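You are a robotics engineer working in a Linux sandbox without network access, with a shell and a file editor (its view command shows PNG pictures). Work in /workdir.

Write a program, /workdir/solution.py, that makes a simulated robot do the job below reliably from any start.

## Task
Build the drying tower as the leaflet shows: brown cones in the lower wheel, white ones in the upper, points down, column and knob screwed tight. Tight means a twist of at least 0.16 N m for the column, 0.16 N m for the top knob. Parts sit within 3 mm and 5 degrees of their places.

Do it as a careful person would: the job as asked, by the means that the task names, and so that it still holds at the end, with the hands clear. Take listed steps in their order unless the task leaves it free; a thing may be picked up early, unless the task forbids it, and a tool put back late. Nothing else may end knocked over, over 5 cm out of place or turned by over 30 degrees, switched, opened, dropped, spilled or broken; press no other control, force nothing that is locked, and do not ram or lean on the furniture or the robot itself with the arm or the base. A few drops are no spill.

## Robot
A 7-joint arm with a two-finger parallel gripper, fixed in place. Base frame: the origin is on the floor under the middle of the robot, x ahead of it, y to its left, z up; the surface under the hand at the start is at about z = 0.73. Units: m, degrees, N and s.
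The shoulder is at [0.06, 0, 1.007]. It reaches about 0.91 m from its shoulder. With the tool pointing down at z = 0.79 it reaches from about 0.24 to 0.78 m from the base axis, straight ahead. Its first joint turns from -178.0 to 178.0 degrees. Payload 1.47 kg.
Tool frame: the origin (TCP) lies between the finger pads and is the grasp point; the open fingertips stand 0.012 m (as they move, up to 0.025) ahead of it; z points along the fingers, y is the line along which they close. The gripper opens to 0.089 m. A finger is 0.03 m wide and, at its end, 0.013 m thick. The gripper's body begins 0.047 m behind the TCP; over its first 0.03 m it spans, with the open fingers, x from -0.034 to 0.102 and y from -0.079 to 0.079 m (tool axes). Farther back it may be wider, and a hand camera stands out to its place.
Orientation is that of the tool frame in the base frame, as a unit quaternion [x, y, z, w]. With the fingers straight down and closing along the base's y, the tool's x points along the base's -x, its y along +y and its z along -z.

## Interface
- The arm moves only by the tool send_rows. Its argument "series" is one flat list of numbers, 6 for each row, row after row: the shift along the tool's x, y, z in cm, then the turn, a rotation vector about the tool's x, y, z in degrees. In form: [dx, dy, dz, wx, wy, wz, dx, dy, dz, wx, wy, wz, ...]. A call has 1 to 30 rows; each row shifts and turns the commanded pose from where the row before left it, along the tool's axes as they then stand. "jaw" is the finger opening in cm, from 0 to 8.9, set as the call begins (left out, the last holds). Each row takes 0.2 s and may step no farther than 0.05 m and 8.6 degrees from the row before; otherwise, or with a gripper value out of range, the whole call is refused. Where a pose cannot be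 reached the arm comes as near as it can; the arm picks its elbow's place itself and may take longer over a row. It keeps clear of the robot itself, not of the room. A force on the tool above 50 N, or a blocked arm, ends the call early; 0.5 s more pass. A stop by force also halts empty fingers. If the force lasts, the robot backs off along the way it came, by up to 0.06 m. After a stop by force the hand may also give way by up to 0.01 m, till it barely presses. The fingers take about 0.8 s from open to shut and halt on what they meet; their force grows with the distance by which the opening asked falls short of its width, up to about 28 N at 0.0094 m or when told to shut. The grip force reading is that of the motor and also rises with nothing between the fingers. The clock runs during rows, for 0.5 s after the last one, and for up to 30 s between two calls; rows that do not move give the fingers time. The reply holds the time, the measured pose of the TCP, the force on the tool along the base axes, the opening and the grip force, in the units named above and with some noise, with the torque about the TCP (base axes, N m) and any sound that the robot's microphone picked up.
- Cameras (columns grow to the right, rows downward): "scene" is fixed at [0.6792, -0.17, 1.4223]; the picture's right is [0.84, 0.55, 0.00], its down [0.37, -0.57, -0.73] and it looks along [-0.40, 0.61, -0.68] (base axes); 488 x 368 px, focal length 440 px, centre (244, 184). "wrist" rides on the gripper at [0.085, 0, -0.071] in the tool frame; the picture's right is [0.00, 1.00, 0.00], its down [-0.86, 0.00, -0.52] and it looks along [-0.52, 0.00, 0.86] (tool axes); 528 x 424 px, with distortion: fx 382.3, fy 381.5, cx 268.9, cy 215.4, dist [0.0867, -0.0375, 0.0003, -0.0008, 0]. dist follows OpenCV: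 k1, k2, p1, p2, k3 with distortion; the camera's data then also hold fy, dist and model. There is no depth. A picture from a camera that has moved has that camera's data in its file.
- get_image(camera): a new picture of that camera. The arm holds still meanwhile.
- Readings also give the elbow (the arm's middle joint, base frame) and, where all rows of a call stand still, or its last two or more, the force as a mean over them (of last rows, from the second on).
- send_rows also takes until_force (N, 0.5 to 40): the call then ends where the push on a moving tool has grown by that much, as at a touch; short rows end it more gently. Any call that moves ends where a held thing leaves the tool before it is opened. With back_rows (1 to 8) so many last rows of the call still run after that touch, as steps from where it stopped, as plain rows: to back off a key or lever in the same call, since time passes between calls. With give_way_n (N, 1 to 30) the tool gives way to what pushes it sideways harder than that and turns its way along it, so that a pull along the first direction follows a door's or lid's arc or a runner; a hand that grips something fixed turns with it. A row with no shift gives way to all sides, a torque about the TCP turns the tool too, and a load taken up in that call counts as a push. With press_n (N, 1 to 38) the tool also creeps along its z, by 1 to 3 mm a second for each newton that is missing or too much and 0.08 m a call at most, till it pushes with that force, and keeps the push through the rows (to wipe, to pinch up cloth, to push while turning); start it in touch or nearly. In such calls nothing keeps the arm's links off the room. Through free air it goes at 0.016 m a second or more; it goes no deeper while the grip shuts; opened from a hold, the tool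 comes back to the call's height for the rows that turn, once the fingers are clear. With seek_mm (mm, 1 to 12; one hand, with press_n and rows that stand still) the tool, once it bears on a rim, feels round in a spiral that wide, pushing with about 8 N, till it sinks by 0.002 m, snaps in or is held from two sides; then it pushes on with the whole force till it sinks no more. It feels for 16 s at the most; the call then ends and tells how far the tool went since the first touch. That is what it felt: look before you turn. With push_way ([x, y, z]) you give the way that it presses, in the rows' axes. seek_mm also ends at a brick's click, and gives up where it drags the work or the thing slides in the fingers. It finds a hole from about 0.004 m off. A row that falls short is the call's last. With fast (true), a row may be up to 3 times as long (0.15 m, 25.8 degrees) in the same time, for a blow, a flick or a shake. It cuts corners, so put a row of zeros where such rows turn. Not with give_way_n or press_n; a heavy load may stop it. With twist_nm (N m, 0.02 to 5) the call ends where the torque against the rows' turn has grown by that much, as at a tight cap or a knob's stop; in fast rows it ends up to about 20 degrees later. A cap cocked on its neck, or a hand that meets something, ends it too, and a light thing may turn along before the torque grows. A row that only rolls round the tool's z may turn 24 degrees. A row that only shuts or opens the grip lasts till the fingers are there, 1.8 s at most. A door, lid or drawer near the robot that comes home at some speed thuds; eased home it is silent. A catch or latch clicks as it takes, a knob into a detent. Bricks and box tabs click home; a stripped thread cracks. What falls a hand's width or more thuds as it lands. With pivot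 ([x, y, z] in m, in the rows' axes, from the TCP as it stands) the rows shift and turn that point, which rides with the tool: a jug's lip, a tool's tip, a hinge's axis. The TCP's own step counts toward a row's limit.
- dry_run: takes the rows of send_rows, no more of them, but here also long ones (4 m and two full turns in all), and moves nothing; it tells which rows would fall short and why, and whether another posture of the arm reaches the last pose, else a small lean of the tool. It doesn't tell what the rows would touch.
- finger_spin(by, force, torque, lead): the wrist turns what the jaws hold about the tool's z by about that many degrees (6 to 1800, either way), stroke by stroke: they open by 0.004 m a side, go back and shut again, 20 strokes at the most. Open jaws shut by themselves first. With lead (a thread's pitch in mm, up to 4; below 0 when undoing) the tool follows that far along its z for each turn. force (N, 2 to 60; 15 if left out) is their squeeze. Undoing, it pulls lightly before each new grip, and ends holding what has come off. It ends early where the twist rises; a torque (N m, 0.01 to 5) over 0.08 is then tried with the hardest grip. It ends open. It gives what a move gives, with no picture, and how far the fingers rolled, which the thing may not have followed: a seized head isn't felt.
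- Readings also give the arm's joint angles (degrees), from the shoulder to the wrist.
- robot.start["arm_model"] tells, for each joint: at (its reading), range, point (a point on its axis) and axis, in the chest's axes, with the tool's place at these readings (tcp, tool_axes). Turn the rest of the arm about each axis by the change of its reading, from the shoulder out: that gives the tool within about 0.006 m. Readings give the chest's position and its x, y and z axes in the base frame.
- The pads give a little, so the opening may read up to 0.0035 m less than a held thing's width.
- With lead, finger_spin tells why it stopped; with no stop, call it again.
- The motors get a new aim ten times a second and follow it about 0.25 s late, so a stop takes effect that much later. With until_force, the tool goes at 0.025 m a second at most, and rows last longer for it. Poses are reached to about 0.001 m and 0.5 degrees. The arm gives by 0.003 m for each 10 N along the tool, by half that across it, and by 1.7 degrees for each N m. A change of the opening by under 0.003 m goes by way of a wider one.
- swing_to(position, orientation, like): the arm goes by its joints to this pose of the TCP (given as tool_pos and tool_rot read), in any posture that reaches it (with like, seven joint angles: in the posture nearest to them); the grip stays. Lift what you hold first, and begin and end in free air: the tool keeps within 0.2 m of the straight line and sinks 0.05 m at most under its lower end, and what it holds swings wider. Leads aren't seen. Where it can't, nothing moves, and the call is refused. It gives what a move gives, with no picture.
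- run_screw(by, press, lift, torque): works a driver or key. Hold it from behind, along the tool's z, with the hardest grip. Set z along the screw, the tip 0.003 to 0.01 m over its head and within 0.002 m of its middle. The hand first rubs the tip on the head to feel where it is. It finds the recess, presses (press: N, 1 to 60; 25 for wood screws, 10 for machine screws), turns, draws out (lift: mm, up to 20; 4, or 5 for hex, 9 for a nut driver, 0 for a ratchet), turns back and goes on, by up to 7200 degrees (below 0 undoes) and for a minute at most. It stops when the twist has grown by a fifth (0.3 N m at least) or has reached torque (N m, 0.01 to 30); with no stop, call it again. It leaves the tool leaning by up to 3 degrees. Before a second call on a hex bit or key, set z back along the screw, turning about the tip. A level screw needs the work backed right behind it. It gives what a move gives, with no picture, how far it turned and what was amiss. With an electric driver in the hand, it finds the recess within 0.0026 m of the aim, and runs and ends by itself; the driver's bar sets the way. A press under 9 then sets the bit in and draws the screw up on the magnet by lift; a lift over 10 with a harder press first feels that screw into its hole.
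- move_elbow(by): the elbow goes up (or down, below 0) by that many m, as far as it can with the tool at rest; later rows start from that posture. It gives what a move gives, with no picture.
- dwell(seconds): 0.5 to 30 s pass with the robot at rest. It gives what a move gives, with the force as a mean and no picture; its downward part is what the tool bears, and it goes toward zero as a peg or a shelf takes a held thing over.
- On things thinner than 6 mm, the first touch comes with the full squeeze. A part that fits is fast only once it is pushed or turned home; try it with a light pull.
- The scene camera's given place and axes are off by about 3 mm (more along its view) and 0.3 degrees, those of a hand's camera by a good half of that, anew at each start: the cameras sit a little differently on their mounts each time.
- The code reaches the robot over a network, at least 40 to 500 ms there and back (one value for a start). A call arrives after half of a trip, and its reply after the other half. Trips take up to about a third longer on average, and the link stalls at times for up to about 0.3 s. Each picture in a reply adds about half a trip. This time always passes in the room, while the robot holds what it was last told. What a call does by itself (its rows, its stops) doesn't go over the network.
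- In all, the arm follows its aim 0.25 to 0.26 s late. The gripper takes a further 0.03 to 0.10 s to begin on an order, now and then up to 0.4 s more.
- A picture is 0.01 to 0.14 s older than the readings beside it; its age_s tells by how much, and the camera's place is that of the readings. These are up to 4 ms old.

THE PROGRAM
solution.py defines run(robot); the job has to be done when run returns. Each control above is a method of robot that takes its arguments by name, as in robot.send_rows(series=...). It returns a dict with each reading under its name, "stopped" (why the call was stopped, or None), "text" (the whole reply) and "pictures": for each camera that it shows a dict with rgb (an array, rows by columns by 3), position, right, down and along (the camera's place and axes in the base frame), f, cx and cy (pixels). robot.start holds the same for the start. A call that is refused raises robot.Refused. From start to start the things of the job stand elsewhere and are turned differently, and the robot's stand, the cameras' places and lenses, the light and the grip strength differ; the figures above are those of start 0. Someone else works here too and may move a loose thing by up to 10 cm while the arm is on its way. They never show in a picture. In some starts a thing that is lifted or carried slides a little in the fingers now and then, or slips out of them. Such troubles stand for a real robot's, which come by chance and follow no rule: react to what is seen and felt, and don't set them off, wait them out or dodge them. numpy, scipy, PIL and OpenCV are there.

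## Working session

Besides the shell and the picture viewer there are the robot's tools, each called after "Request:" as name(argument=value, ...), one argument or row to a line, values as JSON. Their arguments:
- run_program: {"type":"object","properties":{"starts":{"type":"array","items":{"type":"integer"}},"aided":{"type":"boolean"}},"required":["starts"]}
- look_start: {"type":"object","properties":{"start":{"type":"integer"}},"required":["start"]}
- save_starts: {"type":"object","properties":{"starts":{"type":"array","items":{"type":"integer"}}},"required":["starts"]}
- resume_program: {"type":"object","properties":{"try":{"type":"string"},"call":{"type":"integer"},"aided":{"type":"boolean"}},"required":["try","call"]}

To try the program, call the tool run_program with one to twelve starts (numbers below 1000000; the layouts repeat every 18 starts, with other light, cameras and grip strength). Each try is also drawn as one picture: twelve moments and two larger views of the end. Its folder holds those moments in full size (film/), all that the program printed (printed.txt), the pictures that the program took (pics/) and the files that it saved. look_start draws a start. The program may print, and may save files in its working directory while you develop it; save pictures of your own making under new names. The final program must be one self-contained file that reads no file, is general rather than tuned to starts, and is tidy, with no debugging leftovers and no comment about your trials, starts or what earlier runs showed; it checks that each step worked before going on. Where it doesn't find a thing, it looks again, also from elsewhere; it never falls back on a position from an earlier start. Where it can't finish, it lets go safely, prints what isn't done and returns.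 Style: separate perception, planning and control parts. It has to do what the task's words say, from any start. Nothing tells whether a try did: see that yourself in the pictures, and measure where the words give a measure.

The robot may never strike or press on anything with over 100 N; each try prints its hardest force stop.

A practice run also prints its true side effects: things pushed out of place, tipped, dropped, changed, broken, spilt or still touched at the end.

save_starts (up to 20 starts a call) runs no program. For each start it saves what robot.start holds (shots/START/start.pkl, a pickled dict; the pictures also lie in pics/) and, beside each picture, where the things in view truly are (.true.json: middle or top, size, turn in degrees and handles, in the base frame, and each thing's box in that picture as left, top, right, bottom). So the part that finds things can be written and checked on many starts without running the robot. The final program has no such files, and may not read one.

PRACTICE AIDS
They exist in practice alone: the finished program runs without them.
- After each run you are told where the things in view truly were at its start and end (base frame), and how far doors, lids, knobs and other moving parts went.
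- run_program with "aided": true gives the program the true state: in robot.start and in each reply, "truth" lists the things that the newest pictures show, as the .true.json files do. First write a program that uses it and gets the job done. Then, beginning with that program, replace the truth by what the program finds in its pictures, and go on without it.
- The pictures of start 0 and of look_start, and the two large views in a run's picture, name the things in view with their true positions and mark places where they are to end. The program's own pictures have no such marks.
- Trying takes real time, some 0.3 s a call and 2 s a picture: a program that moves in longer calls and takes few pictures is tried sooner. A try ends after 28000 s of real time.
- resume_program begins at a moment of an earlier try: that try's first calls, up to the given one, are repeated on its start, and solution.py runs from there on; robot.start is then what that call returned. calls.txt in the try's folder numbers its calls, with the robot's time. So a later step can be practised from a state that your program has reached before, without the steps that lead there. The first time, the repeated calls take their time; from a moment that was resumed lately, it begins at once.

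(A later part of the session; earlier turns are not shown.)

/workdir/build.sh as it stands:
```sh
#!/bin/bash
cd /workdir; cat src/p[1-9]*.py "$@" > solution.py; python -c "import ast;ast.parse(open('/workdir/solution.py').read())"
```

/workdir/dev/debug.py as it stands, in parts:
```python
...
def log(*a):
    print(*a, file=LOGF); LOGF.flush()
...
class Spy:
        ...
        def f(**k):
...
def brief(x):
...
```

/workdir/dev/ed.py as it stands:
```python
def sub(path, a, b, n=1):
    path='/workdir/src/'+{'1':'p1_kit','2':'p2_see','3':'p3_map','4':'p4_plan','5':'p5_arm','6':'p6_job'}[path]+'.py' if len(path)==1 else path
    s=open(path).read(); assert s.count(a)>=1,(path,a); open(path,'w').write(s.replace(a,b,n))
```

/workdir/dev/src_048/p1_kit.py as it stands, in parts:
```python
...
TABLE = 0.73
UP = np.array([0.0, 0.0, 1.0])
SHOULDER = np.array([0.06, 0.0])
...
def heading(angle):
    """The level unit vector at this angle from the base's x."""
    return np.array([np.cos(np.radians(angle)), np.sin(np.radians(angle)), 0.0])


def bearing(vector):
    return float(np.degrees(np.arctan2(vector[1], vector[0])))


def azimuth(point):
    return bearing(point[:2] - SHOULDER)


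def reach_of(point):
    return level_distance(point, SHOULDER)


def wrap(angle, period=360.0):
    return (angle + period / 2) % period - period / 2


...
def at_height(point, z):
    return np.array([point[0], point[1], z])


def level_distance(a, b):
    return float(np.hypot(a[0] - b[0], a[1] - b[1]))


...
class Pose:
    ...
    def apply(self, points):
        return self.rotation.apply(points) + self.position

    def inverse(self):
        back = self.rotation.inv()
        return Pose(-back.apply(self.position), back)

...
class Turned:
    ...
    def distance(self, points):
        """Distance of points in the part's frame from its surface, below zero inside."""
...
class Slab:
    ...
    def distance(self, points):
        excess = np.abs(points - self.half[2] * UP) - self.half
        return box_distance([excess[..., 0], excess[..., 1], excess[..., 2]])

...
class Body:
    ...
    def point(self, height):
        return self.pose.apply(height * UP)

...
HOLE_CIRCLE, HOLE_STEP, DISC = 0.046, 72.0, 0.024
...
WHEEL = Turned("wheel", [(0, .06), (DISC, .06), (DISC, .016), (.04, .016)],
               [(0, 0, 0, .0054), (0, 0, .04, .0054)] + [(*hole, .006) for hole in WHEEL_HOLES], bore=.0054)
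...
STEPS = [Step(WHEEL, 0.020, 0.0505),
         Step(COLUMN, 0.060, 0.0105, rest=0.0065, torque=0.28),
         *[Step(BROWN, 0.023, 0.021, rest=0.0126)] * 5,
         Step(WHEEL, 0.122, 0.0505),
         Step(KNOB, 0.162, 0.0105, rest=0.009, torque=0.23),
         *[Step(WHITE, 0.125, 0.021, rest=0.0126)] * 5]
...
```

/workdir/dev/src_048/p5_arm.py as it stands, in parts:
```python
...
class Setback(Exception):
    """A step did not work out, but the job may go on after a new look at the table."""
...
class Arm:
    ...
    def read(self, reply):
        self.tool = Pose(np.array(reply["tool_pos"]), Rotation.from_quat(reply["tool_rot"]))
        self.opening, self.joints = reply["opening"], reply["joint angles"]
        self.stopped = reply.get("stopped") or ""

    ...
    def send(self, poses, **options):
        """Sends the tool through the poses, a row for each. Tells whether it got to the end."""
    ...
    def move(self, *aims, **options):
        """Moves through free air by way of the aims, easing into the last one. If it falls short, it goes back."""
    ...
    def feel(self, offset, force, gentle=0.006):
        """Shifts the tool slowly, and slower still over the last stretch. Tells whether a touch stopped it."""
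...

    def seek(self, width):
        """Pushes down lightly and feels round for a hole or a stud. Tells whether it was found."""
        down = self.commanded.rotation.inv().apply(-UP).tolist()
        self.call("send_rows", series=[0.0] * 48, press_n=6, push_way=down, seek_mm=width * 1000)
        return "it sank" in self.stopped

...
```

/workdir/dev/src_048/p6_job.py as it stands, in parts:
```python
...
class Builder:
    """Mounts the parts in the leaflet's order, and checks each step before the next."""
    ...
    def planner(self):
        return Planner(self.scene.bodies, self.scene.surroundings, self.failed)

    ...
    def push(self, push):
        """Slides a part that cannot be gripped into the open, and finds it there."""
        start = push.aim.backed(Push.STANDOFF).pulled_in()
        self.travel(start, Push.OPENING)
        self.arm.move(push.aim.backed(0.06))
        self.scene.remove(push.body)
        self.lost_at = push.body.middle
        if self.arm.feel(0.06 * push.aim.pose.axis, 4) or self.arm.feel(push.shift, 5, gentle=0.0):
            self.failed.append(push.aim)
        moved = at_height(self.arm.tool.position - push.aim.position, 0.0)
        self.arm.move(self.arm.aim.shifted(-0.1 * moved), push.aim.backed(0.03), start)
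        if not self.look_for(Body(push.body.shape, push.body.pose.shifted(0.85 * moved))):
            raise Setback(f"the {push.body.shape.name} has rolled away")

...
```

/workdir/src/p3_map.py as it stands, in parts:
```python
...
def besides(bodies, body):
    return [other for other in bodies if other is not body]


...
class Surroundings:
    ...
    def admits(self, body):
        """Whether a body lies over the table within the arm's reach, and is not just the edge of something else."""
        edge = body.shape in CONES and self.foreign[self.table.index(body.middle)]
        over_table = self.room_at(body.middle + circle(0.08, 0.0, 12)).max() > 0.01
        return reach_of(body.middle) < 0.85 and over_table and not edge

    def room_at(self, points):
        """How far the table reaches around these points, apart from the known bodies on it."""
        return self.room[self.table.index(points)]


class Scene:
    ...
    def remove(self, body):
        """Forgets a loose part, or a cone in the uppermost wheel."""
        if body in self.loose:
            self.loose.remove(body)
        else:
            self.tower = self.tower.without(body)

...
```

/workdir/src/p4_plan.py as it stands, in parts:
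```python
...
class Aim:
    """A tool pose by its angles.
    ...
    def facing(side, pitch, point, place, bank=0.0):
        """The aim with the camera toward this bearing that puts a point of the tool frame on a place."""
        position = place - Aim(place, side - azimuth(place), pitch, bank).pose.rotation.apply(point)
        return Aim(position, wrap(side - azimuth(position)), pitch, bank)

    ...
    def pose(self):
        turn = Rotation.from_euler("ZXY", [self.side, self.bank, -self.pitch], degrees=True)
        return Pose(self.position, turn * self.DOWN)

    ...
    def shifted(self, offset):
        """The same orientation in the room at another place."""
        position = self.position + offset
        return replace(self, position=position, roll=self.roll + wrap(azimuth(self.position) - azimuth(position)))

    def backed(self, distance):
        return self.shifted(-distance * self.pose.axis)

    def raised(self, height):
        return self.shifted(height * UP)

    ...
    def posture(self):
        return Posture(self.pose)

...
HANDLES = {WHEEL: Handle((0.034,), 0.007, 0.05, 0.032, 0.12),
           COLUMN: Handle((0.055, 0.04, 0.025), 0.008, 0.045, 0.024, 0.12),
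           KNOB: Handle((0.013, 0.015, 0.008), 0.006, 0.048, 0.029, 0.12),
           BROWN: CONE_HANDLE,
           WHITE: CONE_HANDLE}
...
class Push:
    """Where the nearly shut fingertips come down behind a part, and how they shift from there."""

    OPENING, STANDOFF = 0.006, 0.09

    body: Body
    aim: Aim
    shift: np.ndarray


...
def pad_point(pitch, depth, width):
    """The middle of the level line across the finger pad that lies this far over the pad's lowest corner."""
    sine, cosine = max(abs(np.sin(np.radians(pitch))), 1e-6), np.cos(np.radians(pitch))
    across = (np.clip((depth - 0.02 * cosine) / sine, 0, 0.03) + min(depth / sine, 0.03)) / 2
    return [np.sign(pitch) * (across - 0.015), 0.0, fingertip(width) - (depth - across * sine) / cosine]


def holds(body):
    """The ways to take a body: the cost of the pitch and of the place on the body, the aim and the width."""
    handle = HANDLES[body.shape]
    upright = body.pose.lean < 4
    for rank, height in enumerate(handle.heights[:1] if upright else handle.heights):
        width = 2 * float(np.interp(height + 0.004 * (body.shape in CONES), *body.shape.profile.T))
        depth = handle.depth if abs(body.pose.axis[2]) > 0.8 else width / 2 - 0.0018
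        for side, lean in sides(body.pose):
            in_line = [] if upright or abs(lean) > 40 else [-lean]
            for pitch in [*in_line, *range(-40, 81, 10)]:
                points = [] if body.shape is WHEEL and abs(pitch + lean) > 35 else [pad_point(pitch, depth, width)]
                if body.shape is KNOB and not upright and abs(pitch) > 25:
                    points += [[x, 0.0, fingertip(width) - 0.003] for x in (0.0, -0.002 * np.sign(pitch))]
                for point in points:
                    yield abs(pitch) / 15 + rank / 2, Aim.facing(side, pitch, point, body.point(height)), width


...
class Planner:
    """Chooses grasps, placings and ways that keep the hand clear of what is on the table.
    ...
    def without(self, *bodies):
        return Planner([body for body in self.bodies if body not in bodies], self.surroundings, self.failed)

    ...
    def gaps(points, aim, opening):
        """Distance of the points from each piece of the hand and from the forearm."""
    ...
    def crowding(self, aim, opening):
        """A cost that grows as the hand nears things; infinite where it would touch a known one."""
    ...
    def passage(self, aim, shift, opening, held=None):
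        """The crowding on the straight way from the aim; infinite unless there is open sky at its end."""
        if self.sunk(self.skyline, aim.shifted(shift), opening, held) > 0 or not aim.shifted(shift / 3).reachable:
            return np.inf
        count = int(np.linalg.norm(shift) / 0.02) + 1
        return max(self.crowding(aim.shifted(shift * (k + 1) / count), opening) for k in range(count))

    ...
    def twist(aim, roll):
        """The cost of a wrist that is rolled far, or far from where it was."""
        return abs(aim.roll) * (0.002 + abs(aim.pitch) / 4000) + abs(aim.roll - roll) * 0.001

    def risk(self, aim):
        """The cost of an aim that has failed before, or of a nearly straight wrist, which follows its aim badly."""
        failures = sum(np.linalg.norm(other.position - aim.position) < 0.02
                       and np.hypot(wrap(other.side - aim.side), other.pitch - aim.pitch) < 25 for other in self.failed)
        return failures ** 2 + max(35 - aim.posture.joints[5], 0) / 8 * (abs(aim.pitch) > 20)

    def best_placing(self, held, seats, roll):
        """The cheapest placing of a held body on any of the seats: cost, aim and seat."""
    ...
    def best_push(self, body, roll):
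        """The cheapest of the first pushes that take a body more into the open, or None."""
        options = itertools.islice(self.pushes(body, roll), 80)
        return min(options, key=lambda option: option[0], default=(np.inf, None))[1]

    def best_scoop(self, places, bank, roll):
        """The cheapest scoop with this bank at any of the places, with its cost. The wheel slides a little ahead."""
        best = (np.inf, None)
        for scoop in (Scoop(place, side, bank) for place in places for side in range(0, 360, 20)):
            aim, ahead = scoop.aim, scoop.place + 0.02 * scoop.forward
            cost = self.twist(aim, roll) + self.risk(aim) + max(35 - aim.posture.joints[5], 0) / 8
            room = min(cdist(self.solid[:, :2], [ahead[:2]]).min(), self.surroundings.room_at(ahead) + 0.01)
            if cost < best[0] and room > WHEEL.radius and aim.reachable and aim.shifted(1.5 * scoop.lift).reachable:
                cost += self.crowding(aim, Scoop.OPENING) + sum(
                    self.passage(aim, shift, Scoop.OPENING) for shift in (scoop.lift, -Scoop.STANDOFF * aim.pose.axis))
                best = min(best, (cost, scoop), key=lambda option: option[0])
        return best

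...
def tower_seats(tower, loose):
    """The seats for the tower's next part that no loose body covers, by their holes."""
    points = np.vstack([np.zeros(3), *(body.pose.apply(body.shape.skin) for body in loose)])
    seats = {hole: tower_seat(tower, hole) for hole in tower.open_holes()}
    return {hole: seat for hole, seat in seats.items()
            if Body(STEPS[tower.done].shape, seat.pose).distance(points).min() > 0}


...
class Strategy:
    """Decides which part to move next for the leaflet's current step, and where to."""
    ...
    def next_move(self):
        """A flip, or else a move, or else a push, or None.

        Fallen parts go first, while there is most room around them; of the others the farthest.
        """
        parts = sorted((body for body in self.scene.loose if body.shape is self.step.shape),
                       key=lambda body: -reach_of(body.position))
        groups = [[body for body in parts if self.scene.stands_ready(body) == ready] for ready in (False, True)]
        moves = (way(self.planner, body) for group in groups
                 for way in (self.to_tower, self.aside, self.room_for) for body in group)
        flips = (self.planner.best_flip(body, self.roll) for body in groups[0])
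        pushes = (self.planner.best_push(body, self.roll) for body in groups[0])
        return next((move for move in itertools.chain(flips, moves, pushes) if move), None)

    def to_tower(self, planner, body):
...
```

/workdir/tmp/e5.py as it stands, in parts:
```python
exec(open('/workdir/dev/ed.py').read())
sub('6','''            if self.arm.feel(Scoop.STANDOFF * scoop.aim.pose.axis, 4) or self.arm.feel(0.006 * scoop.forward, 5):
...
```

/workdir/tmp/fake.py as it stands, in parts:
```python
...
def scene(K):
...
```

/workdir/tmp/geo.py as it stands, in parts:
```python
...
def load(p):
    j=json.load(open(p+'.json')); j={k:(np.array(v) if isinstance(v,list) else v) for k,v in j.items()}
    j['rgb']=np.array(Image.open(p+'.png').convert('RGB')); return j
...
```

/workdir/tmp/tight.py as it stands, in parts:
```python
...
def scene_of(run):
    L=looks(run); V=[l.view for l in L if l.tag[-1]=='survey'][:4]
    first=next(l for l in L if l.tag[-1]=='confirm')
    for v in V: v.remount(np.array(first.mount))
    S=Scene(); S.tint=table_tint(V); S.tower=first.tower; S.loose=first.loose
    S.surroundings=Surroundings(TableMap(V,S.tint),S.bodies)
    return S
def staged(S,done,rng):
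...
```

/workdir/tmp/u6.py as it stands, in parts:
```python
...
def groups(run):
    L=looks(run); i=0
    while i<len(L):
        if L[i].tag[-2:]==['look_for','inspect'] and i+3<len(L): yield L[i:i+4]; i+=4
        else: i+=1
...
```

```bash
cd /workdir && python - <<'E'
exec(open('/workdir/dev/ed.py').read())
sub('4','''                points = [] if body.shape is WHEEL and abs(pitch + lean) > 35 else [pad_point(pitch, depth, width)]
''','''                askew = body.shape is WHEEL and not upright and abs(pitch + lean) > 35
                points = [] if askew else [pad_point(pitch, depth, width)]
''')
E
cat tmp/t0.py | head -30
cat > tmp/far.py <<'E'
exec(open('/workdir/tmp/tight.py').read().rsplit("if __name__",1)[0])
S=scene_of('051_start155')
rng=np.random.default_rng(0)
for done in (0,7,1,8):
    sh=STEPS[done].shape
    for r in (.80,.82,.84,.86,.88,.89,.90,.91,.92):
        T=staged(S,done,rng)
        T.loose=[b for b in T.loose if b.shape is not sh]
        b=Body(sh,Pose(at_height(SHOULDER,TABLE)+r*heading(75))); T.loose.append(b)
        P=Planner(T.bodies,T.surroundings); t0=time.time()
        m=Strategy(T,P,0.).next_move()
        if isinstance(m,Move):
            a=m.grasp.aim; held=Body(sh,a.pose.inverse()*b.pose)
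            c,pa,_=P.without(b).best_placing(held,m.seats or tower_seats(T.tower,besides(T.loose,b)).values(),a.roll)
            print(sh.name,done,r,f'pitch {a.pitch} roll {a.roll:.0f} J{np.round(a.posture.joints)} gap {P.gaps(P.solid,a,HANDLES[sh].wide).min()*1e3:.1f}',len(m.seats),'seats',f'place cost {c:.1f} pitch {pa.pitch:.0f} roll {pa.roll:.0f} r {reach_of(pa.position):.2f}',f'{time.time()-t0:.0f}s',flush=True)
        else: print(sh.name,done,r,type(m),f'{time.time()-t0:.0f}s',flush=True); break
E
timeout 500 python tmp/far.py
```

```text
exec(open('/workdir/tmp/t1.py').read())
import pickle
SH={s.name:s for s in(FOOT,WHEEL,COLUMN,KNOB,BROWN,WHITE,BLOCK)}
def up(p): return p and Pose(np.array(p[0]),Rotation.from_quat(p[1]))
def ub(b): return b and Body(SH[b[0]],up(b[1]))
class Look:
    def __init__(s,l,f):
        s.__dict__.update(l); s.f=f; s.tool=up(l['tool']); s.held=ub(l['held']); s.loose=[ub(b) for b in l['loose']]
        s.tower=l['tower'] and Tower(np.array(l['tower'][0]),l['tower'][1],l['tower'][2])
    def view(s): return View(load(s.f[:-4]),np.array(s.mount),s.tool,s.opening)
    @property
    def bodies(s): return (s.tower.bodies if s.tower else [])+s.loose
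def looks(run):
    L=pickle.load(open(f'/workdir/runs/{run}/looks.pkl','rb')); fs=sorted(glob.glob(f'/workdir/runs/{run}/pics/*_wrist.png'),key=lambda f:int(f.split('/')[-1].split('_')[0]))[1:]
    assert len(L)==len(fs),(len(L),len(fs))
    return [Look(l,f) for l,f in zip(L,fs)]
wheel 0 0.8 pitch 30 roll 30 J[ 72.  66.   0.  53.  26.  38. -51.] gap 3.7 0 seats place cost 2.2 pitch 30 roll 105 r 0.48 1s
wheel 0 0.82 pitch 30 roll 15 J[ 74.  70.   0.  48.  15.  34. -26.] gap 4.0 0 seats place cost 2.1 pitch 30 roll 90 r 0.48 1s
wheel 0 0.84 pitch 40 roll 15 J[ 74.  71.   0.  51.  29.  21. -39.] gap 3.7 0 seats place cost 2.2 pitch 40 roll -55 r 0.48 0s
wheel 0 0.86 <class 'NoneType'> 3s
wheel 7 0.8 pitch 30 roll 30 J[ 72.  66.   0.  53.  26.  38. -51.] gap 3.7 0 seats place cost 2.2 pitch 30 roll 105 r 0.48 1s
wheel 7 0.82 pitch 30 roll 15 J[ 74.  70.   0.  48.  15.  34. -26.] gap 4.0 0 seats place cost 1.7 pitch 30 roll -54 r 0.48 1s
wheel 7 0.84 pitch 40 roll 15 J[ 74.  71.   0.  51.  29.  21. -39.] gap 3.7 0 seats place cost 2.2 pitch 40 roll -55 r 0.48 1s
wheel 7 0.86 <class 'NoneType'> 3s
column 1 0.8 pitch 30 roll 30 J[ 72.  64.   0.  54.  26.  39. -50.] gap 10.9 6 seats place cost 1.6 pitch 30 roll 50 r 0.64 1s
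column 1 0.82 pitch 30 roll -15 J[ 76.  67.   0.  50. -14.  35.  26.] gap 10.6 6 seats place cost 1.6 pitch 30 roll -50 r 0.64 1s
column 1 0.84 pitch 40 roll -15 J[ 76.  68.   0.  53. -28.  22.  38.] gap 10.6 6 seats place cost 2.0 pitch 40 roll -50 r 0.64 1s
column 1 0.86 <class 'NoneType'> 4s
knob 8 0.8 pitch 30 roll -30 J[ 78.  69.   0.  52. -27.  37.  52.] gap 9.4 6 seats place cost 1.8 pitch 30 roll -60 r 0.64 2s
knob 8 0.82 pitch 30 roll 15 J[ 74.  73.   0.  46.  15.  33. -27.] gap 9.4 6 seats place cost 1.8 pitch 30 roll 60 r 0.64 2s
knob 8 0.84 pitch 40 roll 15 J[ 74.  74.   0.  49.  30.  21. -40.] gap 9.4 6 seats place cost 2.2 pitch 40 roll 50 r 0.64 1s
knob 8 0.86 <class 'NoneType'> 4s
```

```bash
cd /workdir && grep -B3 -H "is not where it was" runs/*/dev.log 2>/dev/null | grep -E "take|locate|tower share" | cut -c1-170 | tail -70; grep -h "J6\|range" start0/*.json 2>/dev/null | head -3; python - <<'E'
import pickle
d=pickle.load(open('/workdir/shots/0/start.pkl','rb'))
print([j['range'] for j in d['arm_model']['joints']] if 'joints' in d['arm_model'] else d['arm_model'])
E
```

```text
runs/026_start11/dev.log-  locate knob share 0.77 moved [-0.1  0.1  0. ] 0.0 err [ 0.5 -0.5  0.1] lean 0.0/0
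runs/026_start11/dev.log-  locate knob share 0.06 moved [-3.7  3.6  0. ] 0.0 err [-77.2 -21.9   0.1] lean 0.0/0
runs/029_start39/dev.log-#39 t=80.1 cpu=36 take wheel(0.77@78 z20) lean 0 r=0.767 roll=-30 pitch=20 J=[61, -7, 20, 137, 3, 49, -136]
runs/029_start39/dev.log-  locate wheel share 0.87 moved [-0.5 -0.9  0. ] -0.1 err [-1.2 -0.1  0. ] lean 0.0/0 yaw -0.1
runs/029_start39/dev.log-  locate wheel share 0.07 moved [-4.2  2.9  0. ] -18.4 err [-69.4 -32.2   0. ] lean 0.0/0 yaw -20.5
runs/029_start50/dev.log-#554 t=1593.4 cpu=389 take white cone(0.60@58 z162) lean 54 r=0.608 roll=150 pitch=10 J=[32, -6, 29, 119, 3, 66, 130]
runs/029_start50/dev.log-  locate white cone share 0.20 moved [ 8.2 -8.1  0. ] 0.0 err [24.5 12.7 -4.6] lean 53.8/0
runs/032_start55/dev.log-#155 t=409.6 cpu=57 take wheel(0.48@75 z20) lean 0 r=0.480 roll=0 pitch=0 J=[38, 11, 7, 117, -2, 52, -28]
runs/032_start55/dev.log-  locate wheel share 0.86 moved [-0.2 -0.2  0. ] 0.6 err [-0.5 -0.9  0. ] lean 0.0/0 yaw 0.5
runs/032_start55/dev.log-  locate wheel share 0.05 moved [-4.4 -4.6  0. ] 23.7 err [-78.9 -72.5   0. ] lean 0.0/0 yaw 21.2
runs/032_start61/dev.log-#25 t=50.1 cpu=16 take wheel(0.69@79 z20) lean 0 r=0.691 roll=15 pitch=0 J=[45, -22, 18, 151, 9, 50, 126]
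runs/032_start61/dev.log-  locate wheel share 0.82 moved [ 0.5 -1.   0. ] -0.3 err [ 1.2 -0.7  0. ] lean 0.0/0 yaw -0.4
runs/032_start61/dev.log-  locate wheel share 0.04 moved [0.2 1.1 0. ] 6.4 err [ 61.4 -70.6   0. ] lean 0.0/0 yaw 6.0
runs/034_start79/dev.log-#291 t=767.1 cpu=210 take knob(0.53@84 z11) lean 180 r=0.543 roll=-0 pitch=-30 J=[101, 14, -21, 114, 6, 53, 128]
runs/034_start79/dev.log-  locate knob share 0.69 moved [-0.4 -1.6  0. ] 0.0 err [ 0.  -2.   0.1] lean 180.0/180
runs/034_start79/dev.log-  locate knob share 0.08 moved [-4.1 -3.1  0. ] 0.0 err [65.9 26.8  0.1] lean 180.0/180
runs/034_start80/dev.log-#21 t=52.8 cpu=24 take wheel(0.67@73 z20) lean 0 r=0.670 roll=-15 pitch=0 J=[71, 15, -21, 112, 7, 54, 129]
runs/034_start80/dev.log-  locate wheel share 0.84 moved [-0.1 -0.9  0. ] 0.5 err [ 0.5 -0.4  0. ] lean 0.0/0 yaw -0.3
runs/034_start80/dev.log-  locate wheel share 0.03 moved [ 1.4 -1.   0. ] 12.2 err [-89.1  -9.4   0. ] lean 0.0/0 yaw 8.9
runs/034_start82/dev.log-#371 t=982.1 cpu=305 take knob(0.46@1 z11) lean 0 r=0.462 roll=45 pitch=0 J=[28, 21, 0, 92, 0, 67, -31]
runs/034_start82/dev.log-  locate knob share 0.76 moved [-0.2 -0.5  0. ] 0.0 err [0.1 0.1 0.1] lean 0.0/0
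runs/034_start82/dev.log-  locate knob share 0.05 moved [-0.2  4.4  0. ] 0.0 err [-69.1  -7.5   0.1] lean 0.0/0
runs/034_start83/dev.log-#265 t=719.6 cpu=163 take knob(0.71@61 z11) lean 0 r=0.710 roll=0 pitch=10 J=[54, 3, 0, 116, 0, 60, 3]
runs/034_start83/dev.log-  locate knob share 0.68 moved [-0.2  0.2  0. ] 0.0 err [0.4 0.9 0.1] lean 0.0/0
runs/034_start83/dev.log-  locate knob share 0.10 moved [-3.9  4.7  0. ] 0.0 err [-74.5  20.6   0.1] lean 0.0/0
runs/036_start84/dev.log-#163 t=515.4 cpu=125 take brown cone(0.49@40 z50) lean 0 r=0.489 roll=0 pitch=0 J=[60, 24, 7, 99, -4, 57, -8]
runs/036_start84/dev.log-  locate brown cone share 0.26 moved [-4.4 -5.6  0. ] 0.0 err [-4.7 40.9  0. ] lean 0.0/0
runs/036_start86/dev.log-  tower share 0.22 moved [ 3.4 -4.3  0. ] [ 0.  -0.4] err [52.1 25.8  0. ] lean 0.0/0 yaw 24.6
runs/036_start87/dev.log-  tower share 0.19 moved [-2.6  2.9  0. ] [   0. -195.] err [  4.6 -86.7   0. ] lean 0.0/0 yaw -20.1
runs/036_start88/dev.log-#23 t=62.0 cpu=27 take wheel(0.60@32 z20) lean 0 r=0.600 roll=0 pitch=-20 J=[23, -37, -16, 162, -12, 55, -124]
runs/036_start88/dev.log-  locate wheel share 0.90 moved [-0.7 -0.6  0. ] -0.0 err [-0.2  0.5  0. ] lean 0.0/0 yaw -0.3
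runs/036_start88/dev.log-  locate wheel share 0.10 moved [-1.9 -4.3  0. ] -0.0 err [-67.   37.2   0. ] lean 0.0/0 yaw 1.7
runs/036_start89/dev.log-  tower share 0.08 moved [0. 0. 0.] [-1.8  0. ] err [-13.3 -80.3   0. ] lean 0.0/0 yaw -2.0
runs/036_start89/dev.log-#362 t=884.5 cpu=209 take knob(0.66@57 z11) lean 0 r=0.660 roll=90 pitch=-40 J=[44, 32, 24, 78, -13, 72, -123]
runs/036_start89/dev.log-  locate knob share 0.52 moved [-0.7  0.8  0. ] 0.0 err [-1.1  0.3  0.1] lean 0.0/0
runs/036_start89/dev.log-  locate knob share 0.00 moved [ 4.2 -4.   0. ] 0.0 err [ 3.  -3.7  0.1] lean 0.0/0
runs/036_start89/dev.log-#399 t=978.6 cpu=240 take knob(0.66@57 z11) lean 0 r=0.661 roll=90 pitch=-40 J=[45, 32, 23, 78, -12, 72, -124]
runs/036_start89/dev.log-  locate knob share 0.52 moved [-0.9  0.4  0. ] 0.0 err [-1.2 -0.   0.1] lean 0.0/0
runs/036_start89/dev.log-  locate knob share 0.00 moved [ 4.2 -3.6  0. ] 0.0 err [ 3.1 -3.6  0.1] lean 0.0/0
runs/036_start89/dev.log-#436 t=1070.6 cpu=272 take knob(0.66@57 z11) lean 0 r=0.660 roll=90 pitch=-40 J=[45, 32, 22, 78, -12, 72, -124]
runs/036_start89/dev.log-  locate knob share 0.55 moved [-0.3  0.4  0. ] 0.0 err [-0.6 -0.1  0.1] lean 0.0/0
runs/036_start89/dev.log-  locate knob share 0.00 moved [ 3.5 -3.   0. ] 0.0 err [ 2.9 -3.1  0.1] lean 0.0/0
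runs/036_start89/dev.log-#473 t=1166.3 cpu=306 take knob(0.66@57 z11) lean 0 r=0.661 roll=90 pitch=-40 J=[45, 32, 22, 78, -12, 72, -124]
runs/036_start89/dev.log-  locate knob share 0.47 moved [-0.3  0.2  0. ] 0.0 err [-0.4 -0.1  0.1] lean 0.0/0
runs/036_start89/dev.log-  locate knob share 0.00 moved [ 3.4 -3.4  0. ] 0.0 err [ 3.  -3.5  0.1] lean 0.0/0
runs/036_start90/dev.log-  tower share 0.10 moved [2.9 0.2 0. ] [  0.  138.4] err [ 37.6 -85.4   0. ] lean 0.0/0 yaw -6.1
runs/036_start91/dev.log-  tower share 0.11 moved [1.5 1.6 0. ] [0.  0.8] err [ 35.8 -67.9   0. ] lean 0.0/0 yaw 0.9
runs/036_start92/dev.log-  tower share 0.09 moved [2.6 1.8 0. ] [0. 0.] err [-53.1  -6.    0.2] lean 0.0/0
runs/036_start93/dev.log-  tower share 0.17 moved [ 0.9 -1.7  0. ] [159.2   0. ] err [38.8 60.2  0. ] lean 0.0/0 yaw 14.7
runs/037_start123/dev.log-#18 t=53.9 cpu=22 take wheel(0.71@70 z20) lean 0 r=0.708 roll=15 pitch=10 J=[37, -8, 15, 138, 3, 49, 132]
runs/037_start123/dev.log-  locate wheel share 0.80 moved [ 0.2 -0.5  0. ] -0.2 err [0.8 0.2 0. ] lean 0.0/0 yaw -0.1
runs/037_start123/dev.log-  locate wheel share 0.06 moved [-0.4 -3.6  0. ] 17.7 err [14.4 33.6  0. ] lean 0.0/0 yaw 17.7
runs/043_start124/dev.log-#23 t=70.3 cpu=30 take wheel(0.60@32 z20) lean 0 r=0.601 roll=0 pitch=-20 J=[27, -38, -21, 161, -15, 56, -121]
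runs/043_start124/dev.log-  locate wheel share 0.93 moved [-1.1 -0.8  0. ] 0.2 err [ 0.3 -0.3  0. ] lean 0.0/0 yaw -0.3
runs/043_start124/dev.log-  locate wheel share 0.09 moved [-0.9  1.   0. ] -8.8 err [19.4 72.7  0. ] lean 0.0/0 yaw -14.1
runs/043_start125/dev.log-  tower share 0.21 moved [0. 0. 0.] [0. 0.] err [-0.6 -0.5  0.2] lean 0.0/0
runs/043_start125/dev.log-  tower share 0.23 moved [0. 0. 0.] [0. 0.] err [-0.6 -0.5  0.2] lean 0.0/0
runs/044_start129/dev.log-  tower share 0.19 moved [-0.8 -3.3  0. ] [-0.2  0. ] err [ 153.5 -168.7   20. ] lean 0.0/0 yaw 11.6
runs/044_start129/dev.log-  tower share 0.00 moved [0. 0. 0.] [0. 0.] err [ 154.3 -165.5   20. ] lean 0.0/0 yaw 11.8
runs/044_start129/dev.log-  tower share 0.14 moved [0. 0. 0.] [-0.8  0. ] err [ 154.3 -165.5   20. ] lean 0.0/0 yaw 11.0
runs/044_start129/dev.log-  tower share 0.00 moved [0. 0. 0.] [0. 0.] err [ 154.3 -165.5   20. ] lean 0.0/0 yaw 11.8
runs/046_start132/dev.log-#518 t=1262.9 cpu=388 take brown cone(0.45@44 z65) lean 0 r=0.449 roll=45 pitch=0 J=[26, 17, 24, 110, -8, 55, 6]
runs/046_start132/dev.log-  locate brown cone share 0.55 moved [ 2.5 -3.9  0. ] 0.0 err [ 0.9 -1.9  0. ] lean 0.0/4
runs/046_start132/dev.log-  locate brown cone share 0.00 moved [0. 0. 0.] 0.0 err [ 0.9 -1.9  0. ] lean 0.0/4
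runs/050_start153/dev.log-#24 t=53.2 cpu=17 take wheel(0.60@45 z20) lean 0 r=0.598 roll=15 pitch=0 J=[30, -10, 0, 142, 0, 49, -134]
runs/050_start153/dev.log-  locate wheel share 0.86 moved [-0.1 -0.4  0. ] 0.9 err [-0.6 -1.2  0. ] lean 0.0/0 yaw -0.2
runs/050_start153/dev.log-  locate wheel share 0.04 moved [0.8 4.3 0. ] 21.0 err [-75.8 -26.9   0. ] lean 0.0/0 yaw 18.8
runs/051_start155/dev.log-#34 t=71.2 cpu=23 take wheel(0.81@79 z20) lean 0 r=0.805 roll=-30 pitch=30 J=[7, 9, 50, 124, -8, 51, -128]
runs/051_start155/dev.log-  locate wheel share 0.87 moved [ 0.5 -0.7  0. ] -0.2 err [-1.2 -0.1  0. ] lean 0.0/0 yaw -0.4
runs/051_start155/dev.log-  locate wheel share 0.07 moved [-4.   1.5  0. ] -17.6 err [-69.2 -21.6   0. ] lean 0.0/0 yaw -16.0
{'at': [69.81, -26.56, -0.85, 139.13, -0.41, 67.43, -110.81], 'range': [[-175.0, 175.0], [-116.0, 118.0], [-175.0, 175.0], [-3.0, 181.0], [-175.0, 175.0], [-95.0, 178.0], [-175.0, 175.0]], 'point': [[0.06, 0.0, 0.0], [0.06, 0.0, 0.0], [0.0148, -0.123, 0.2621], [0.0317, -0.0792, 0.2855], [0.1551, 0.2441, 0.2257], [0.1551, 0.2441, 0.2257], [0.1821, 0.3151, 0.1287]], 'axis': [[0.0, 0.0, 1.0], [-0.9385, 0.3452, 0.0], [-0.1544, -0.4197, 0.8944], [-0.9338, 0.3576, 0.0067], [0.3279, 0.8633, -0.3838], [-0.9349, 0.355, 0.0], [0.0, 0.0, -1.0]], 'slides': [False, False, False, False, False, False, False], 'tcp': [0.1821, 0.3151, -0.0211], 'tool_axes': [[-1.0, -0.0002, 0.0], [-0.0002, 1.0, 0.0], [0.0, 0.0, -1.0]]}
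```

```bash
cd /workdir && python - <<'E'
exec(open('/workdir/dev/ed.py').read())
sub('4','''    """Where the nearly shut fingertips come down behind a part, and how they shift from there."""

    OPENING, STANDOFF = 0.006, 0.09

    body: Body
    aim: Aim
    shift: np.ndarray
''','''    """Where the nearly shut fingertips come down, behind a part or pressing on top of it, and how they shift."""

    OPENING, STANDOFF = 0.006, 0.09

    body: Body
    aim: Aim
    shift: np.ndarray
    on_top: bool = False
''')
sub('4','''    def best_scoop(self, places, bank, roll):''','''    def best_drag(self, body, roll):
        """The cheapest way to draw a wheel nearer by the near side of its disc, or None."""
        rest, opening, best = self.without(body), Push.OPENING, (np.inf, None)
        inward = azimuth(body.position) + 180
        contact = body.point(DISC + 0.003) + (WHEEL.radius - 0.011) * heading(inward)
        for turn, length in itertools.product(range(-60, 61, 15), (0.09, 0.05)) if body.shape is WHEEL else ():
            shift = length * heading(inward + turn)
            room = min(body.distance(rest.solid - shift * share).min() for share in (0.3, 0.6, 1.0))
            for side, pitch in itertools.product((-20, 0, 20), range(0, 41, 5)) if room > 0.002 else ():
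                aim = Aim.facing(azimuth(contact) + side, pitch, pad_point(pitch, 0.001, opening), contact)
                if aim.backed(0.02).reachable and aim.reachable:
                    cost = (self.twist(aim, roll) + self.risk(aim) + pitch / 30 + np.exp(1 - room / 0.015)
                            + 30 * reach_of(body.position + shift) + rest.passage(aim, shift, opening)
                            + self.crowding(aim, opening) + self.passage(aim, -Push.STANDOFF * aim.pose.axis, opening))
                    best = min(best, (cost, Push(body, aim, shift, on_top=True)), key=lambda option: option[0])
        return best[1]

    def best_scoop(self, places, bank, roll):''')
sub('4','''        """A flip, or else a move, or else a push, or None.''','''        """A flip, or else a move, or else a drag or a push, or None.''')
sub('4','''        pushes = (self.planner.best_push(body, self.roll) for body in groups[0])
        return next((move for move in itertools.chain(flips, moves, pushes) if move), None)
''','''        drags = (self.planner.best_drag(body, self.roll) for body in groups[1])
        pushes = (self.planner.best_push(body, self.roll) for body in parts)
        return next((move for move in itertools.chain(flips, moves, drags, pushes) if move), None)
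''')
sub('5','''    def seek(self, width):''','''    def wipe(self, offset, force):
        """Presses down, and keeps pressing while the tool shifts slowly."""
        start = self.commanded
        shares = [0.0] * 10 + list(np.linspace(0, 1, 20))
        self.send([start.shifted(share * offset) for share in shares], press_n=force,
                  push_way=start.rotation.inv().apply(-UP).tolist())
        self.commanded, self.exact = self.tool, False

    def seek(self, width):''')
sub('6','''        if self.arm.feel(0.06 * push.aim.pose.axis, 4) or self.arm.feel(push.shift, 5, gentle=0.0):
            self.failed.append(push.aim)
        moved = at_height(self.arm.tool.position - push.aim.position, 0.0)
        self.arm.move(self.arm.aim.shifted(-0.1 * moved), push.aim.backed(0.03), start)
''','''        if self.arm.feel(0.06 * push.aim.pose.axis, 4):
            self.failed.append(push.aim)
        elif push.on_top:
            self.arm.wipe(push.shift, 5)
        elif self.arm.feel(push.shift, 5, gentle=0.0):
            self.failed.append(push.aim)
        moved = at_height(self.arm.tool.position - push.aim.position, 0.0)
        if push.on_top:
            self.arm.move(self.arm.aim.raised(0.03))
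        else:
            self.arm.move(self.arm.aim.shifted(-0.1 * moved), push.aim.backed(0.03), start)
''')
sub('3','reach_of(body.middle) < 0.85 and','reach_of(body.middle) < 0.92 and')
E
cat > tmp/far.py <<'E'
exec(open('/workdir/tmp/tight.py').read().rsplit("if __name__",1)[0])
S=scene_of('051_start155')
rng=np.random.default_rng(0)
for done in (0,7):
    sh=STEPS[done].shape
    for r in (.84,.85,.86,.88,.89,.90,.91,.92):
        T=staged(S,done,rng)
        T.loose=[b for b in T.loose if b.shape is not sh]
        b=Body(sh,Pose(at_height(SHOULDER,TABLE)+r*heading(75))); T.loose.append(b)
        P=Planner(T.bodies,T.surroundings); t0=time.time()
        m=P.best_drag(b,0.)
        if m: a=m.aim; print(done,r,f'room {T.surroundings.room_at(b.middle):.3f} pitch {a.pitch} roll {a.roll:.0f} J{np.round(a.posture.joints)} L {np.linalg.norm(m.shift):.2f} way {wrap(bearing(m.shift)-255):.0f} gap {P.gaps(P.solid,a,.006).min()*1e3:.1f}',f'{time.time()-t0:.0f}s',flush=True)
        else: print(done,r,None,f'{time.time()-t0:.0f}s',flush=True)
E
timeout 500 python tmp/far.py
```

```text
0 0.84 room 0.020 pitch 25 roll 0 J[75. 64.  0. 57.  0. 34.  0.] L 0.09 way -30 gap 2.8 5s
0 0.85 room 0.013 pitch 25 roll 0 J[75. 68.  0. 50.  0. 37.  0.] L 0.09 way -30 gap 2.8 5s
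0 0.86 room 0.008 pitch 30 roll 20 J[ 73.  69.   0.  50.  19.  35. -35.] L 0.09 way -30 gap 1.6 4s
0 0.88 room 0.000 pitch 35 roll -20 J[ 77.  73.   0.  45. -24.  31.  39.] L 0.09 way -15 gap 1.8 3s
0 0.89 room 0.000 pitch 40 roll -20 J[ 77.  73.   0.  47. -33.  26.  47.] L 0.09 way -15 gap 1.6 2s
0 0.9 None 1s
0 0.91 None 0s
0 0.92 None 0s
7 0.84 room 0.020 pitch 25 roll 0 J[75. 64.  0. 57.  0. 34.  0.] L 0.09 way 0 gap 2.8 4s
7 0.85 room 0.013 pitch 25 roll 0 J[75. 68.  0. 50.  0. 37.  0.] L 0.09 way 0 gap 2.8 6s
7 0.86 room 0.008 pitch 30 roll -20 J[ 77.  69.   0.  50. -19.  35.  35.] L 0.09 way 0 gap 1.6 5s
7 0.88 room 0.000 pitch 35 roll -20 J[ 77.  73.   0.  45. -24.  31.  39.] L 0.09 way 0 gap 1.8 3s
7 0.89 room 0.000 pitch 40 roll 20 J[ 73.  73.   0.  47.  33.  26. -47.] L 0.09 way 0 gap 1.7 2s
7 0.9 None 1s
7 0.91 None 0s
7 0.92 None 0s
```

```bash
cd /workdir && cat > dev/fars.py <<'E'

def sabotage(B):
    fetch, mount, push = Builder.fetch, Builder.mount, Builder.push
    state = {}
    def push2(s, p):
        log(f'  PUSH top={p.on_top} {brief(p.body)} {brief(p.aim)} L={np.linalg.norm(p.shift):.2f}')
        return push(s, p)
    Builder.push = push2
    def is_near(b): return 'near' in state and level_distance(b.position, state['near']) < .02
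    for n in ('to_tower', 'aside', 'room_for'):
        setattr(Strategy, n, (lambda f: lambda s, p, b, *a: None if is_near(b) else f(s, p, b, *a))(getattr(Strategy, n)))
    for n in ('best_drag', 'best_push'):
        setattr(Planner, n, (lambda f: lambda s, b, *a: None if is_near(b) else f(s, b, *a))(getattr(Planner, n)))
    def fetch2(s, step):
        if 'near' in state: return fetch(s, step)
        near, far = sorted((b for b in s.scene.loose if b.shape is WHEEL), key=lambda b: reach_of(b.position))
        state['near'] = near.position
        r = reach_of(far.position); target = .885 if r > .812 else .868 if r > .79 else .88 if r > .775 else .842
        way = heading(azimuth(far.position)); place = at_height(far.position - .078 * way, TABLE + .006)
        for pitch in (20, 30, 35, 40):
            am = Aim.facing(bearing(way), pitch, pad_point(pitch, .004, .006), place)
            shift = way * (target - r + .018 - .03 * np.cos(np.radians(pitch)) * .6)
            if am.shifted(shift).reachable: break
        with contextlib.suppress(Setback): push2(s, Push(far, am, shift))
        for b in [b for b in s.scene.loose if b.shape is WHEEL and not is_near(b)]: s.scene.remove(b)
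        raise Setback('deliberate')
    def mount2(s, step):
        mount(s, step)
        raise SystemError('rig done')
    Builder.fetch, Builder.mount = fetch2, mount2
E
./build.sh dev/debug.py dev/fars.py
```

```text
(no output)
```

Request:
run_program(
  starts=[312,317,315,287],
  aided=true,
)

```text
start 312: the program ran to its end; ended at 234 s after 88 calls; force stops 0; side effects: none; picture: runs/052_start312/film.png
truly, at the start (base frame, m): tower foot middle [0.386, 0.357, 0.765], turned 91.0 degrees; cone wheel middle [0.169, 0.493, 0.75], turned 136.0 degrees; cone wheel middle [0.3, 0.781, 0.75], turned 171.0 degrees; brown cone middle [0.591, 0.346, 0.78], turned -74.0 degrees; brown cone middle [0.601, 0.31, 0.78], turned -74.0 degrees; brown cone middle [0.612, 0.273, 0.78], turned -74.0 degrees; brown cone middle [0.622, 0.237, 0.78], turned -74.0 degrees; brown cone middle [0.632, 0.2, 0.78], turned -74.0 degrees; white cone middle [0.634, 0.359, 0.78], turned -74.0 degrees; white cone middle [0.645, 0.322, 0.78], turned -74.0 degrees; white cone middle [0.655, 0.286, 0.78], turned -74.0 degrees; white cone middle [0.665, 0.249, 0.78], turned -74.0 degrees; white cone middle [0.676, 0.213, 0.78], turned -74.0 degrees; column middle [0.089, 0.586, 0.786], turned -15.0 degrees; top knob middle [0.436, 0.521, 0.741], turned -65.0 degrees
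truly, at the end (base frame, m): tower foot middle [0.386, 0.357, 0.765], turned 91.0 degrees; cone wheel middle [0.169, 0.493, 0.75], turned 136.0 degrees; cone wheel middle [0.387, 0.357, 0.77], turned -169.0 degrees; brown cone middle [0.591, 0.346, 0.78], turned -74.0 degrees; brown cone middle [0.601, 0.31, 0.78], turned -74.0 degrees; brown cone middle [0.612, 0.273, 0.78], turned -74.0 degrees; brown cone middle [0.622, 0.237, 0.78], turned -74.0 degrees; brown cone middle [0.632, 0.2, 0.78], turned -74.0 degrees; white cone middle [0.634, 0.359, 0.78], turned -74.0 degrees; white cone middle [0.645, 0.322, 0.78], turned -74.0 degrees; white cone middle [0.655, 0.286, 0.78], turned -74.0 degrees; white cone middle [0.665, 0.249, 0.78], turned -74.0 degrees; white cone middle [0.676, 0.213, 0.78], turned -74.0 degrees; column middle [0.089, 0.586, 0.786], turned -15.0 degrees; top knob middle [0.436, 0.521, 0.741], turned -65.0 degrees; carrying block middle [0.633, 0.279, 0.745], turned -74.0 degrees
CRASH t call last):
  File "solution.py", line 2656, in run
    r = B.build(); B.withdraw(); print('RESULT', r or 'built')
  File "solution.py", line 2538, in build
    self.mount(step)
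    ~~~~~~~~~~^^^^^^
  File "solution.py", line 2688, in mount2
    raise SystemError('rig done')
SystemError: rig done

start 317: the program ran to its end; ended at 231 s after 87 calls; force stops 0; side effects: none; picture: runs/052_start317/film.png
truly, at the start (base frame, m): tower foot middle [0.343, 0.388, 0.765], turned -118.0 degrees; cone wheel middle [0.189, 0.553, 0.75], turned 135.0 degrees; cone wheel middle [0.21, 0.794, 0.75], turned -71.0 degrees; brown cone middle [0.538, 0.347, 0.78], turned -58.0 degrees; brown cone middle [0.558, 0.315, 0.78], turned -58.0 degrees; brown cone middle [0.578, 0.283, 0.78], turned -58.0 degrees; brown cone middle [0.598, 0.251, 0.78], turned -58.0 degrees; brown cone middle [0.618, 0.218, 0.78], turned -58.0 degrees; white cone middle [0.576, 0.371, 0.78], turned -58.0 degrees; white cone middle [0.597, 0.339, 0.78], turned -58.0 degrees; white cone middle [0.617, 0.307, 0.78], turned -58.0 degrees; white cone middle [0.637, 0.274, 0.78], turned -58.0 degrees; white cone middle [0.657, 0.242, 0.78], turned -58.0 degrees; column middle [0.246, 0.624, 0.786], turned -58.0 degrees; top knob middle [0.401, 0.626, 0.741], turned 44.0 degrees; carrying block middle [0.597, 0.295, 0.745], turned -58.0 degrees
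truly, at the end (base frame, m): tower foot middle [0.343, 0.388, 0.765], turned -118.0 degrees; cone wheel middle [0.344, 0.388, 0.77], turned -18.0 degrees; brown cone middle [0.538, 0.347, 0.78], turned -58.0 degrees; brown cone middle [0.558, 0.315, 0.78], turned -58.0 degrees; brown cone middle [0.578, 0.283, 0.78], turned -58.0 degrees; brown cone middle [0.598, 0.251, 0.78], turned -58.0 degrees; brown cone middle [0.618, 0.218, 0.78], turned -58.0 degrees; white cone middle [0.576, 0.371, 0.78], turned -58.0 degrees; white cone middle [0.597, 0.339, 0.78], turned -58.0 degrees; white cone middle [0.617, 0.307, 0.78], turned -58.0 degrees; white cone middle [0.637, 0.274, 0.78], turned -58.0 degrees; white cone middle [0.657, 0.242, 0.78], turned -58.0 degrees; top knob middle [0.401, 0.626, 0.741], turned 44.0 degrees; carrying block middle [0.597, 0.295, 0.745], turned -58.0 degrees; leaflet middle [0.676, 0.647, 0.863], turned -41.0 degrees
CRASH t call last):
  File "solution.py", line 2656, in run
    r = B.build(); B.withdraw(); print('RESULT', r or 'built')
  File "solution.py", line 2538, in build
    self.mount(step)
    ~~~~~~~~~~^^^^^^
  File "solution.py", line 2688, in mount2
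    raise SystemError('rig done')
SystemError: rig done

start 315: the program ran to its end; ended at 256 s after 92 calls; force stops 0; side effects: none; picture: runs/052_start315/film.png
truly, at the start (base frame, m): tower foot middle [0.401, 0.189, 0.765], turned -89.0 degrees; cone wheel middle [0.324, 0.361, 0.75], turned -67.0 degrees; cone wheel middle [0.485, 0.421, 0.75], turned 179.0 degrees; brown cone middle [0.497, 0.007, 0.78], turned -98.0 degrees; brown cone middle [0.491, -0.03, 0.78], turned -98.0 degrees; brown cone middle [0.486, -0.068, 0.78], turned -98.0 degrees; brown cone middle [0.48, -0.105, 0.78], turned -98.0 degrees; brown cone middle [0.475, -0.143, 0.78], turned -98.0 degrees; white cone middle [0.541, 0.001, 0.78], turned -98.0 degrees; white cone middle [0.536, -0.037, 0.78], turned -98.0 degrees; white cone middle [0.53, -0.074, 0.78], turned -98.0 degrees; white cone middle [0.525, -0.112, 0.78], turned -98.0 degrees; white cone middle [0.519, -0.15, 0.78], turned -98.0 degrees; column middle [0.345, 0.54, 0.786], turned -128.0 degrees; top knob middle [0.497, 0.082, 0.741], turned 119.0 degrees; carrying block middle [0.508, -0.071, 0.745], turned -98.0 degrees
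truly, at the end (base frame, m): tower foot middle [0.401, 0.189, 0.765], turned -89.0 degrees; cone wheel middle [0.324, 0.361, 0.75], turned -67.0 degrees; cone wheel middle [0.401, 0.19, 0.77], turned 174.0 degrees; column middle [0.345, 0.54, 0.786], turned -128.0 degrees; top knob middle [0.497, 0.082, 0.741], turned 119.0 degrees; carrying block middle [0.508, -0.071, 0.745], turned -98.0 degrees; leaflet middle [0.745, 0.164, 0.863], turned -75.0 degrees
CRASH t call last):
  File "solution.py", line 2656, in run
    r = B.build(); B.withdraw(); print('RESULT', r or 'built')
  File "solution.py", line 2538, in build
    self.mount(step)
    ~~~~~~~~~~^^^^^^
  File "solution.py", line 2688, in mount2
    raise SystemError('rig done')
SystemError: rig done

start 287: the program ran to its end; ended at 231 s after 80 calls; force stops 0; side effects: none; picture: runs/052_start287/film.png
truly, at the start (base frame, m): tower foot middle [0.391, 0.458, 0.765], turned -128.0 degrees; cone wheel middle [0.205, 0.575, 0.75], turned 47.0 degrees; cone wheel middle [0.276, 0.745, 0.75], turned -120.0 degrees; brown cone middle [0.43, 0.275, 0.78], turned -39.0 degrees; brown cone middle [0.46, 0.251, 0.78], turned -39.0 degrees; brown cone middle [0.489, 0.227, 0.78], turned -39.0 degrees; brown cone middle [0.519, 0.204, 0.78], turned -39.0 degrees; brown cone middle [0.549, 0.18, 0.78], turned -39.0 degrees; white cone middle [0.458, 0.31, 0.78], turned -39.0 degrees; white cone middle [0.488, 0.286, 0.78], turned -39.0 degrees; white cone middle [0.517, 0.262, 0.78], turned -39.0 degrees; white cone middle [0.547, 0.239, 0.78], turned -39.0 degrees; white cone middle [0.577, 0.215, 0.78], turned -39.0 degrees; column middle [0.033, 0.66, 0.786], turned -79.0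 degrees; top knob middle [0.43, 0.582, 0.741], turned -152.0 degrees; carrying block middle [0.503, 0.245, 0.745], turned -39.0 degrees
truly, at the end (base frame, m): tower foot middle [0.391, 0.458, 0.765], turned -128.0 degrees; cone wheel middle [0.205, 0.575, 0.75], turned 47.0 degrees; cone wheel middle [0.391, 0.458, 0.77], turned -163.0 degrees; brown cone middle [0.43, 0.275, 0.78], turned -39.0 degrees; brown cone middle [0.46, 0.251, 0.78], turned -39.0 degrees; brown cone middle [0.489, 0.227, 0.78], turned -39.0 degrees; brown cone middle [0.519, 0.204, 0.78], turned -39.0 degrees; brown cone middle [0.549, 0.18, 0.78], turned -39.0 degrees; white cone middle [0.458, 0.31, 0.78], turned -39.0 degrees; white cone middle [0.488, 0.286, 0.78], turned -39.0 degrees; white cone middle [0.517, 0.262, 0.78], turned -39.0 degrees; white cone middle [0.547, 0.239, 0.78], turned -39.0 degrees; white cone middle [0.577, 0.215, 0.78], turned -39.0 degrees; top knob middle [0.43, 0.582, 0.741], turned -152.0 degrees; carrying block middle [0.503, 0.245, 0.745], turned -39.0 degrees; leaflet middle [0.645, 0.709, 0.863], turned -40.0 degrees
CRASH t call last):
  File "solution.py", line 2656, in run
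    r = B.build(); B.withdraw(); print('RESULT', r or 'built')
  File "solution.py", line 2538, in build
    self.mount(step)
    ~~~~~~~~~~^^^^^^
  File "solution.py", line 2688, in mount2
    raise SystemError('rig done')
SystemError: rig done
```

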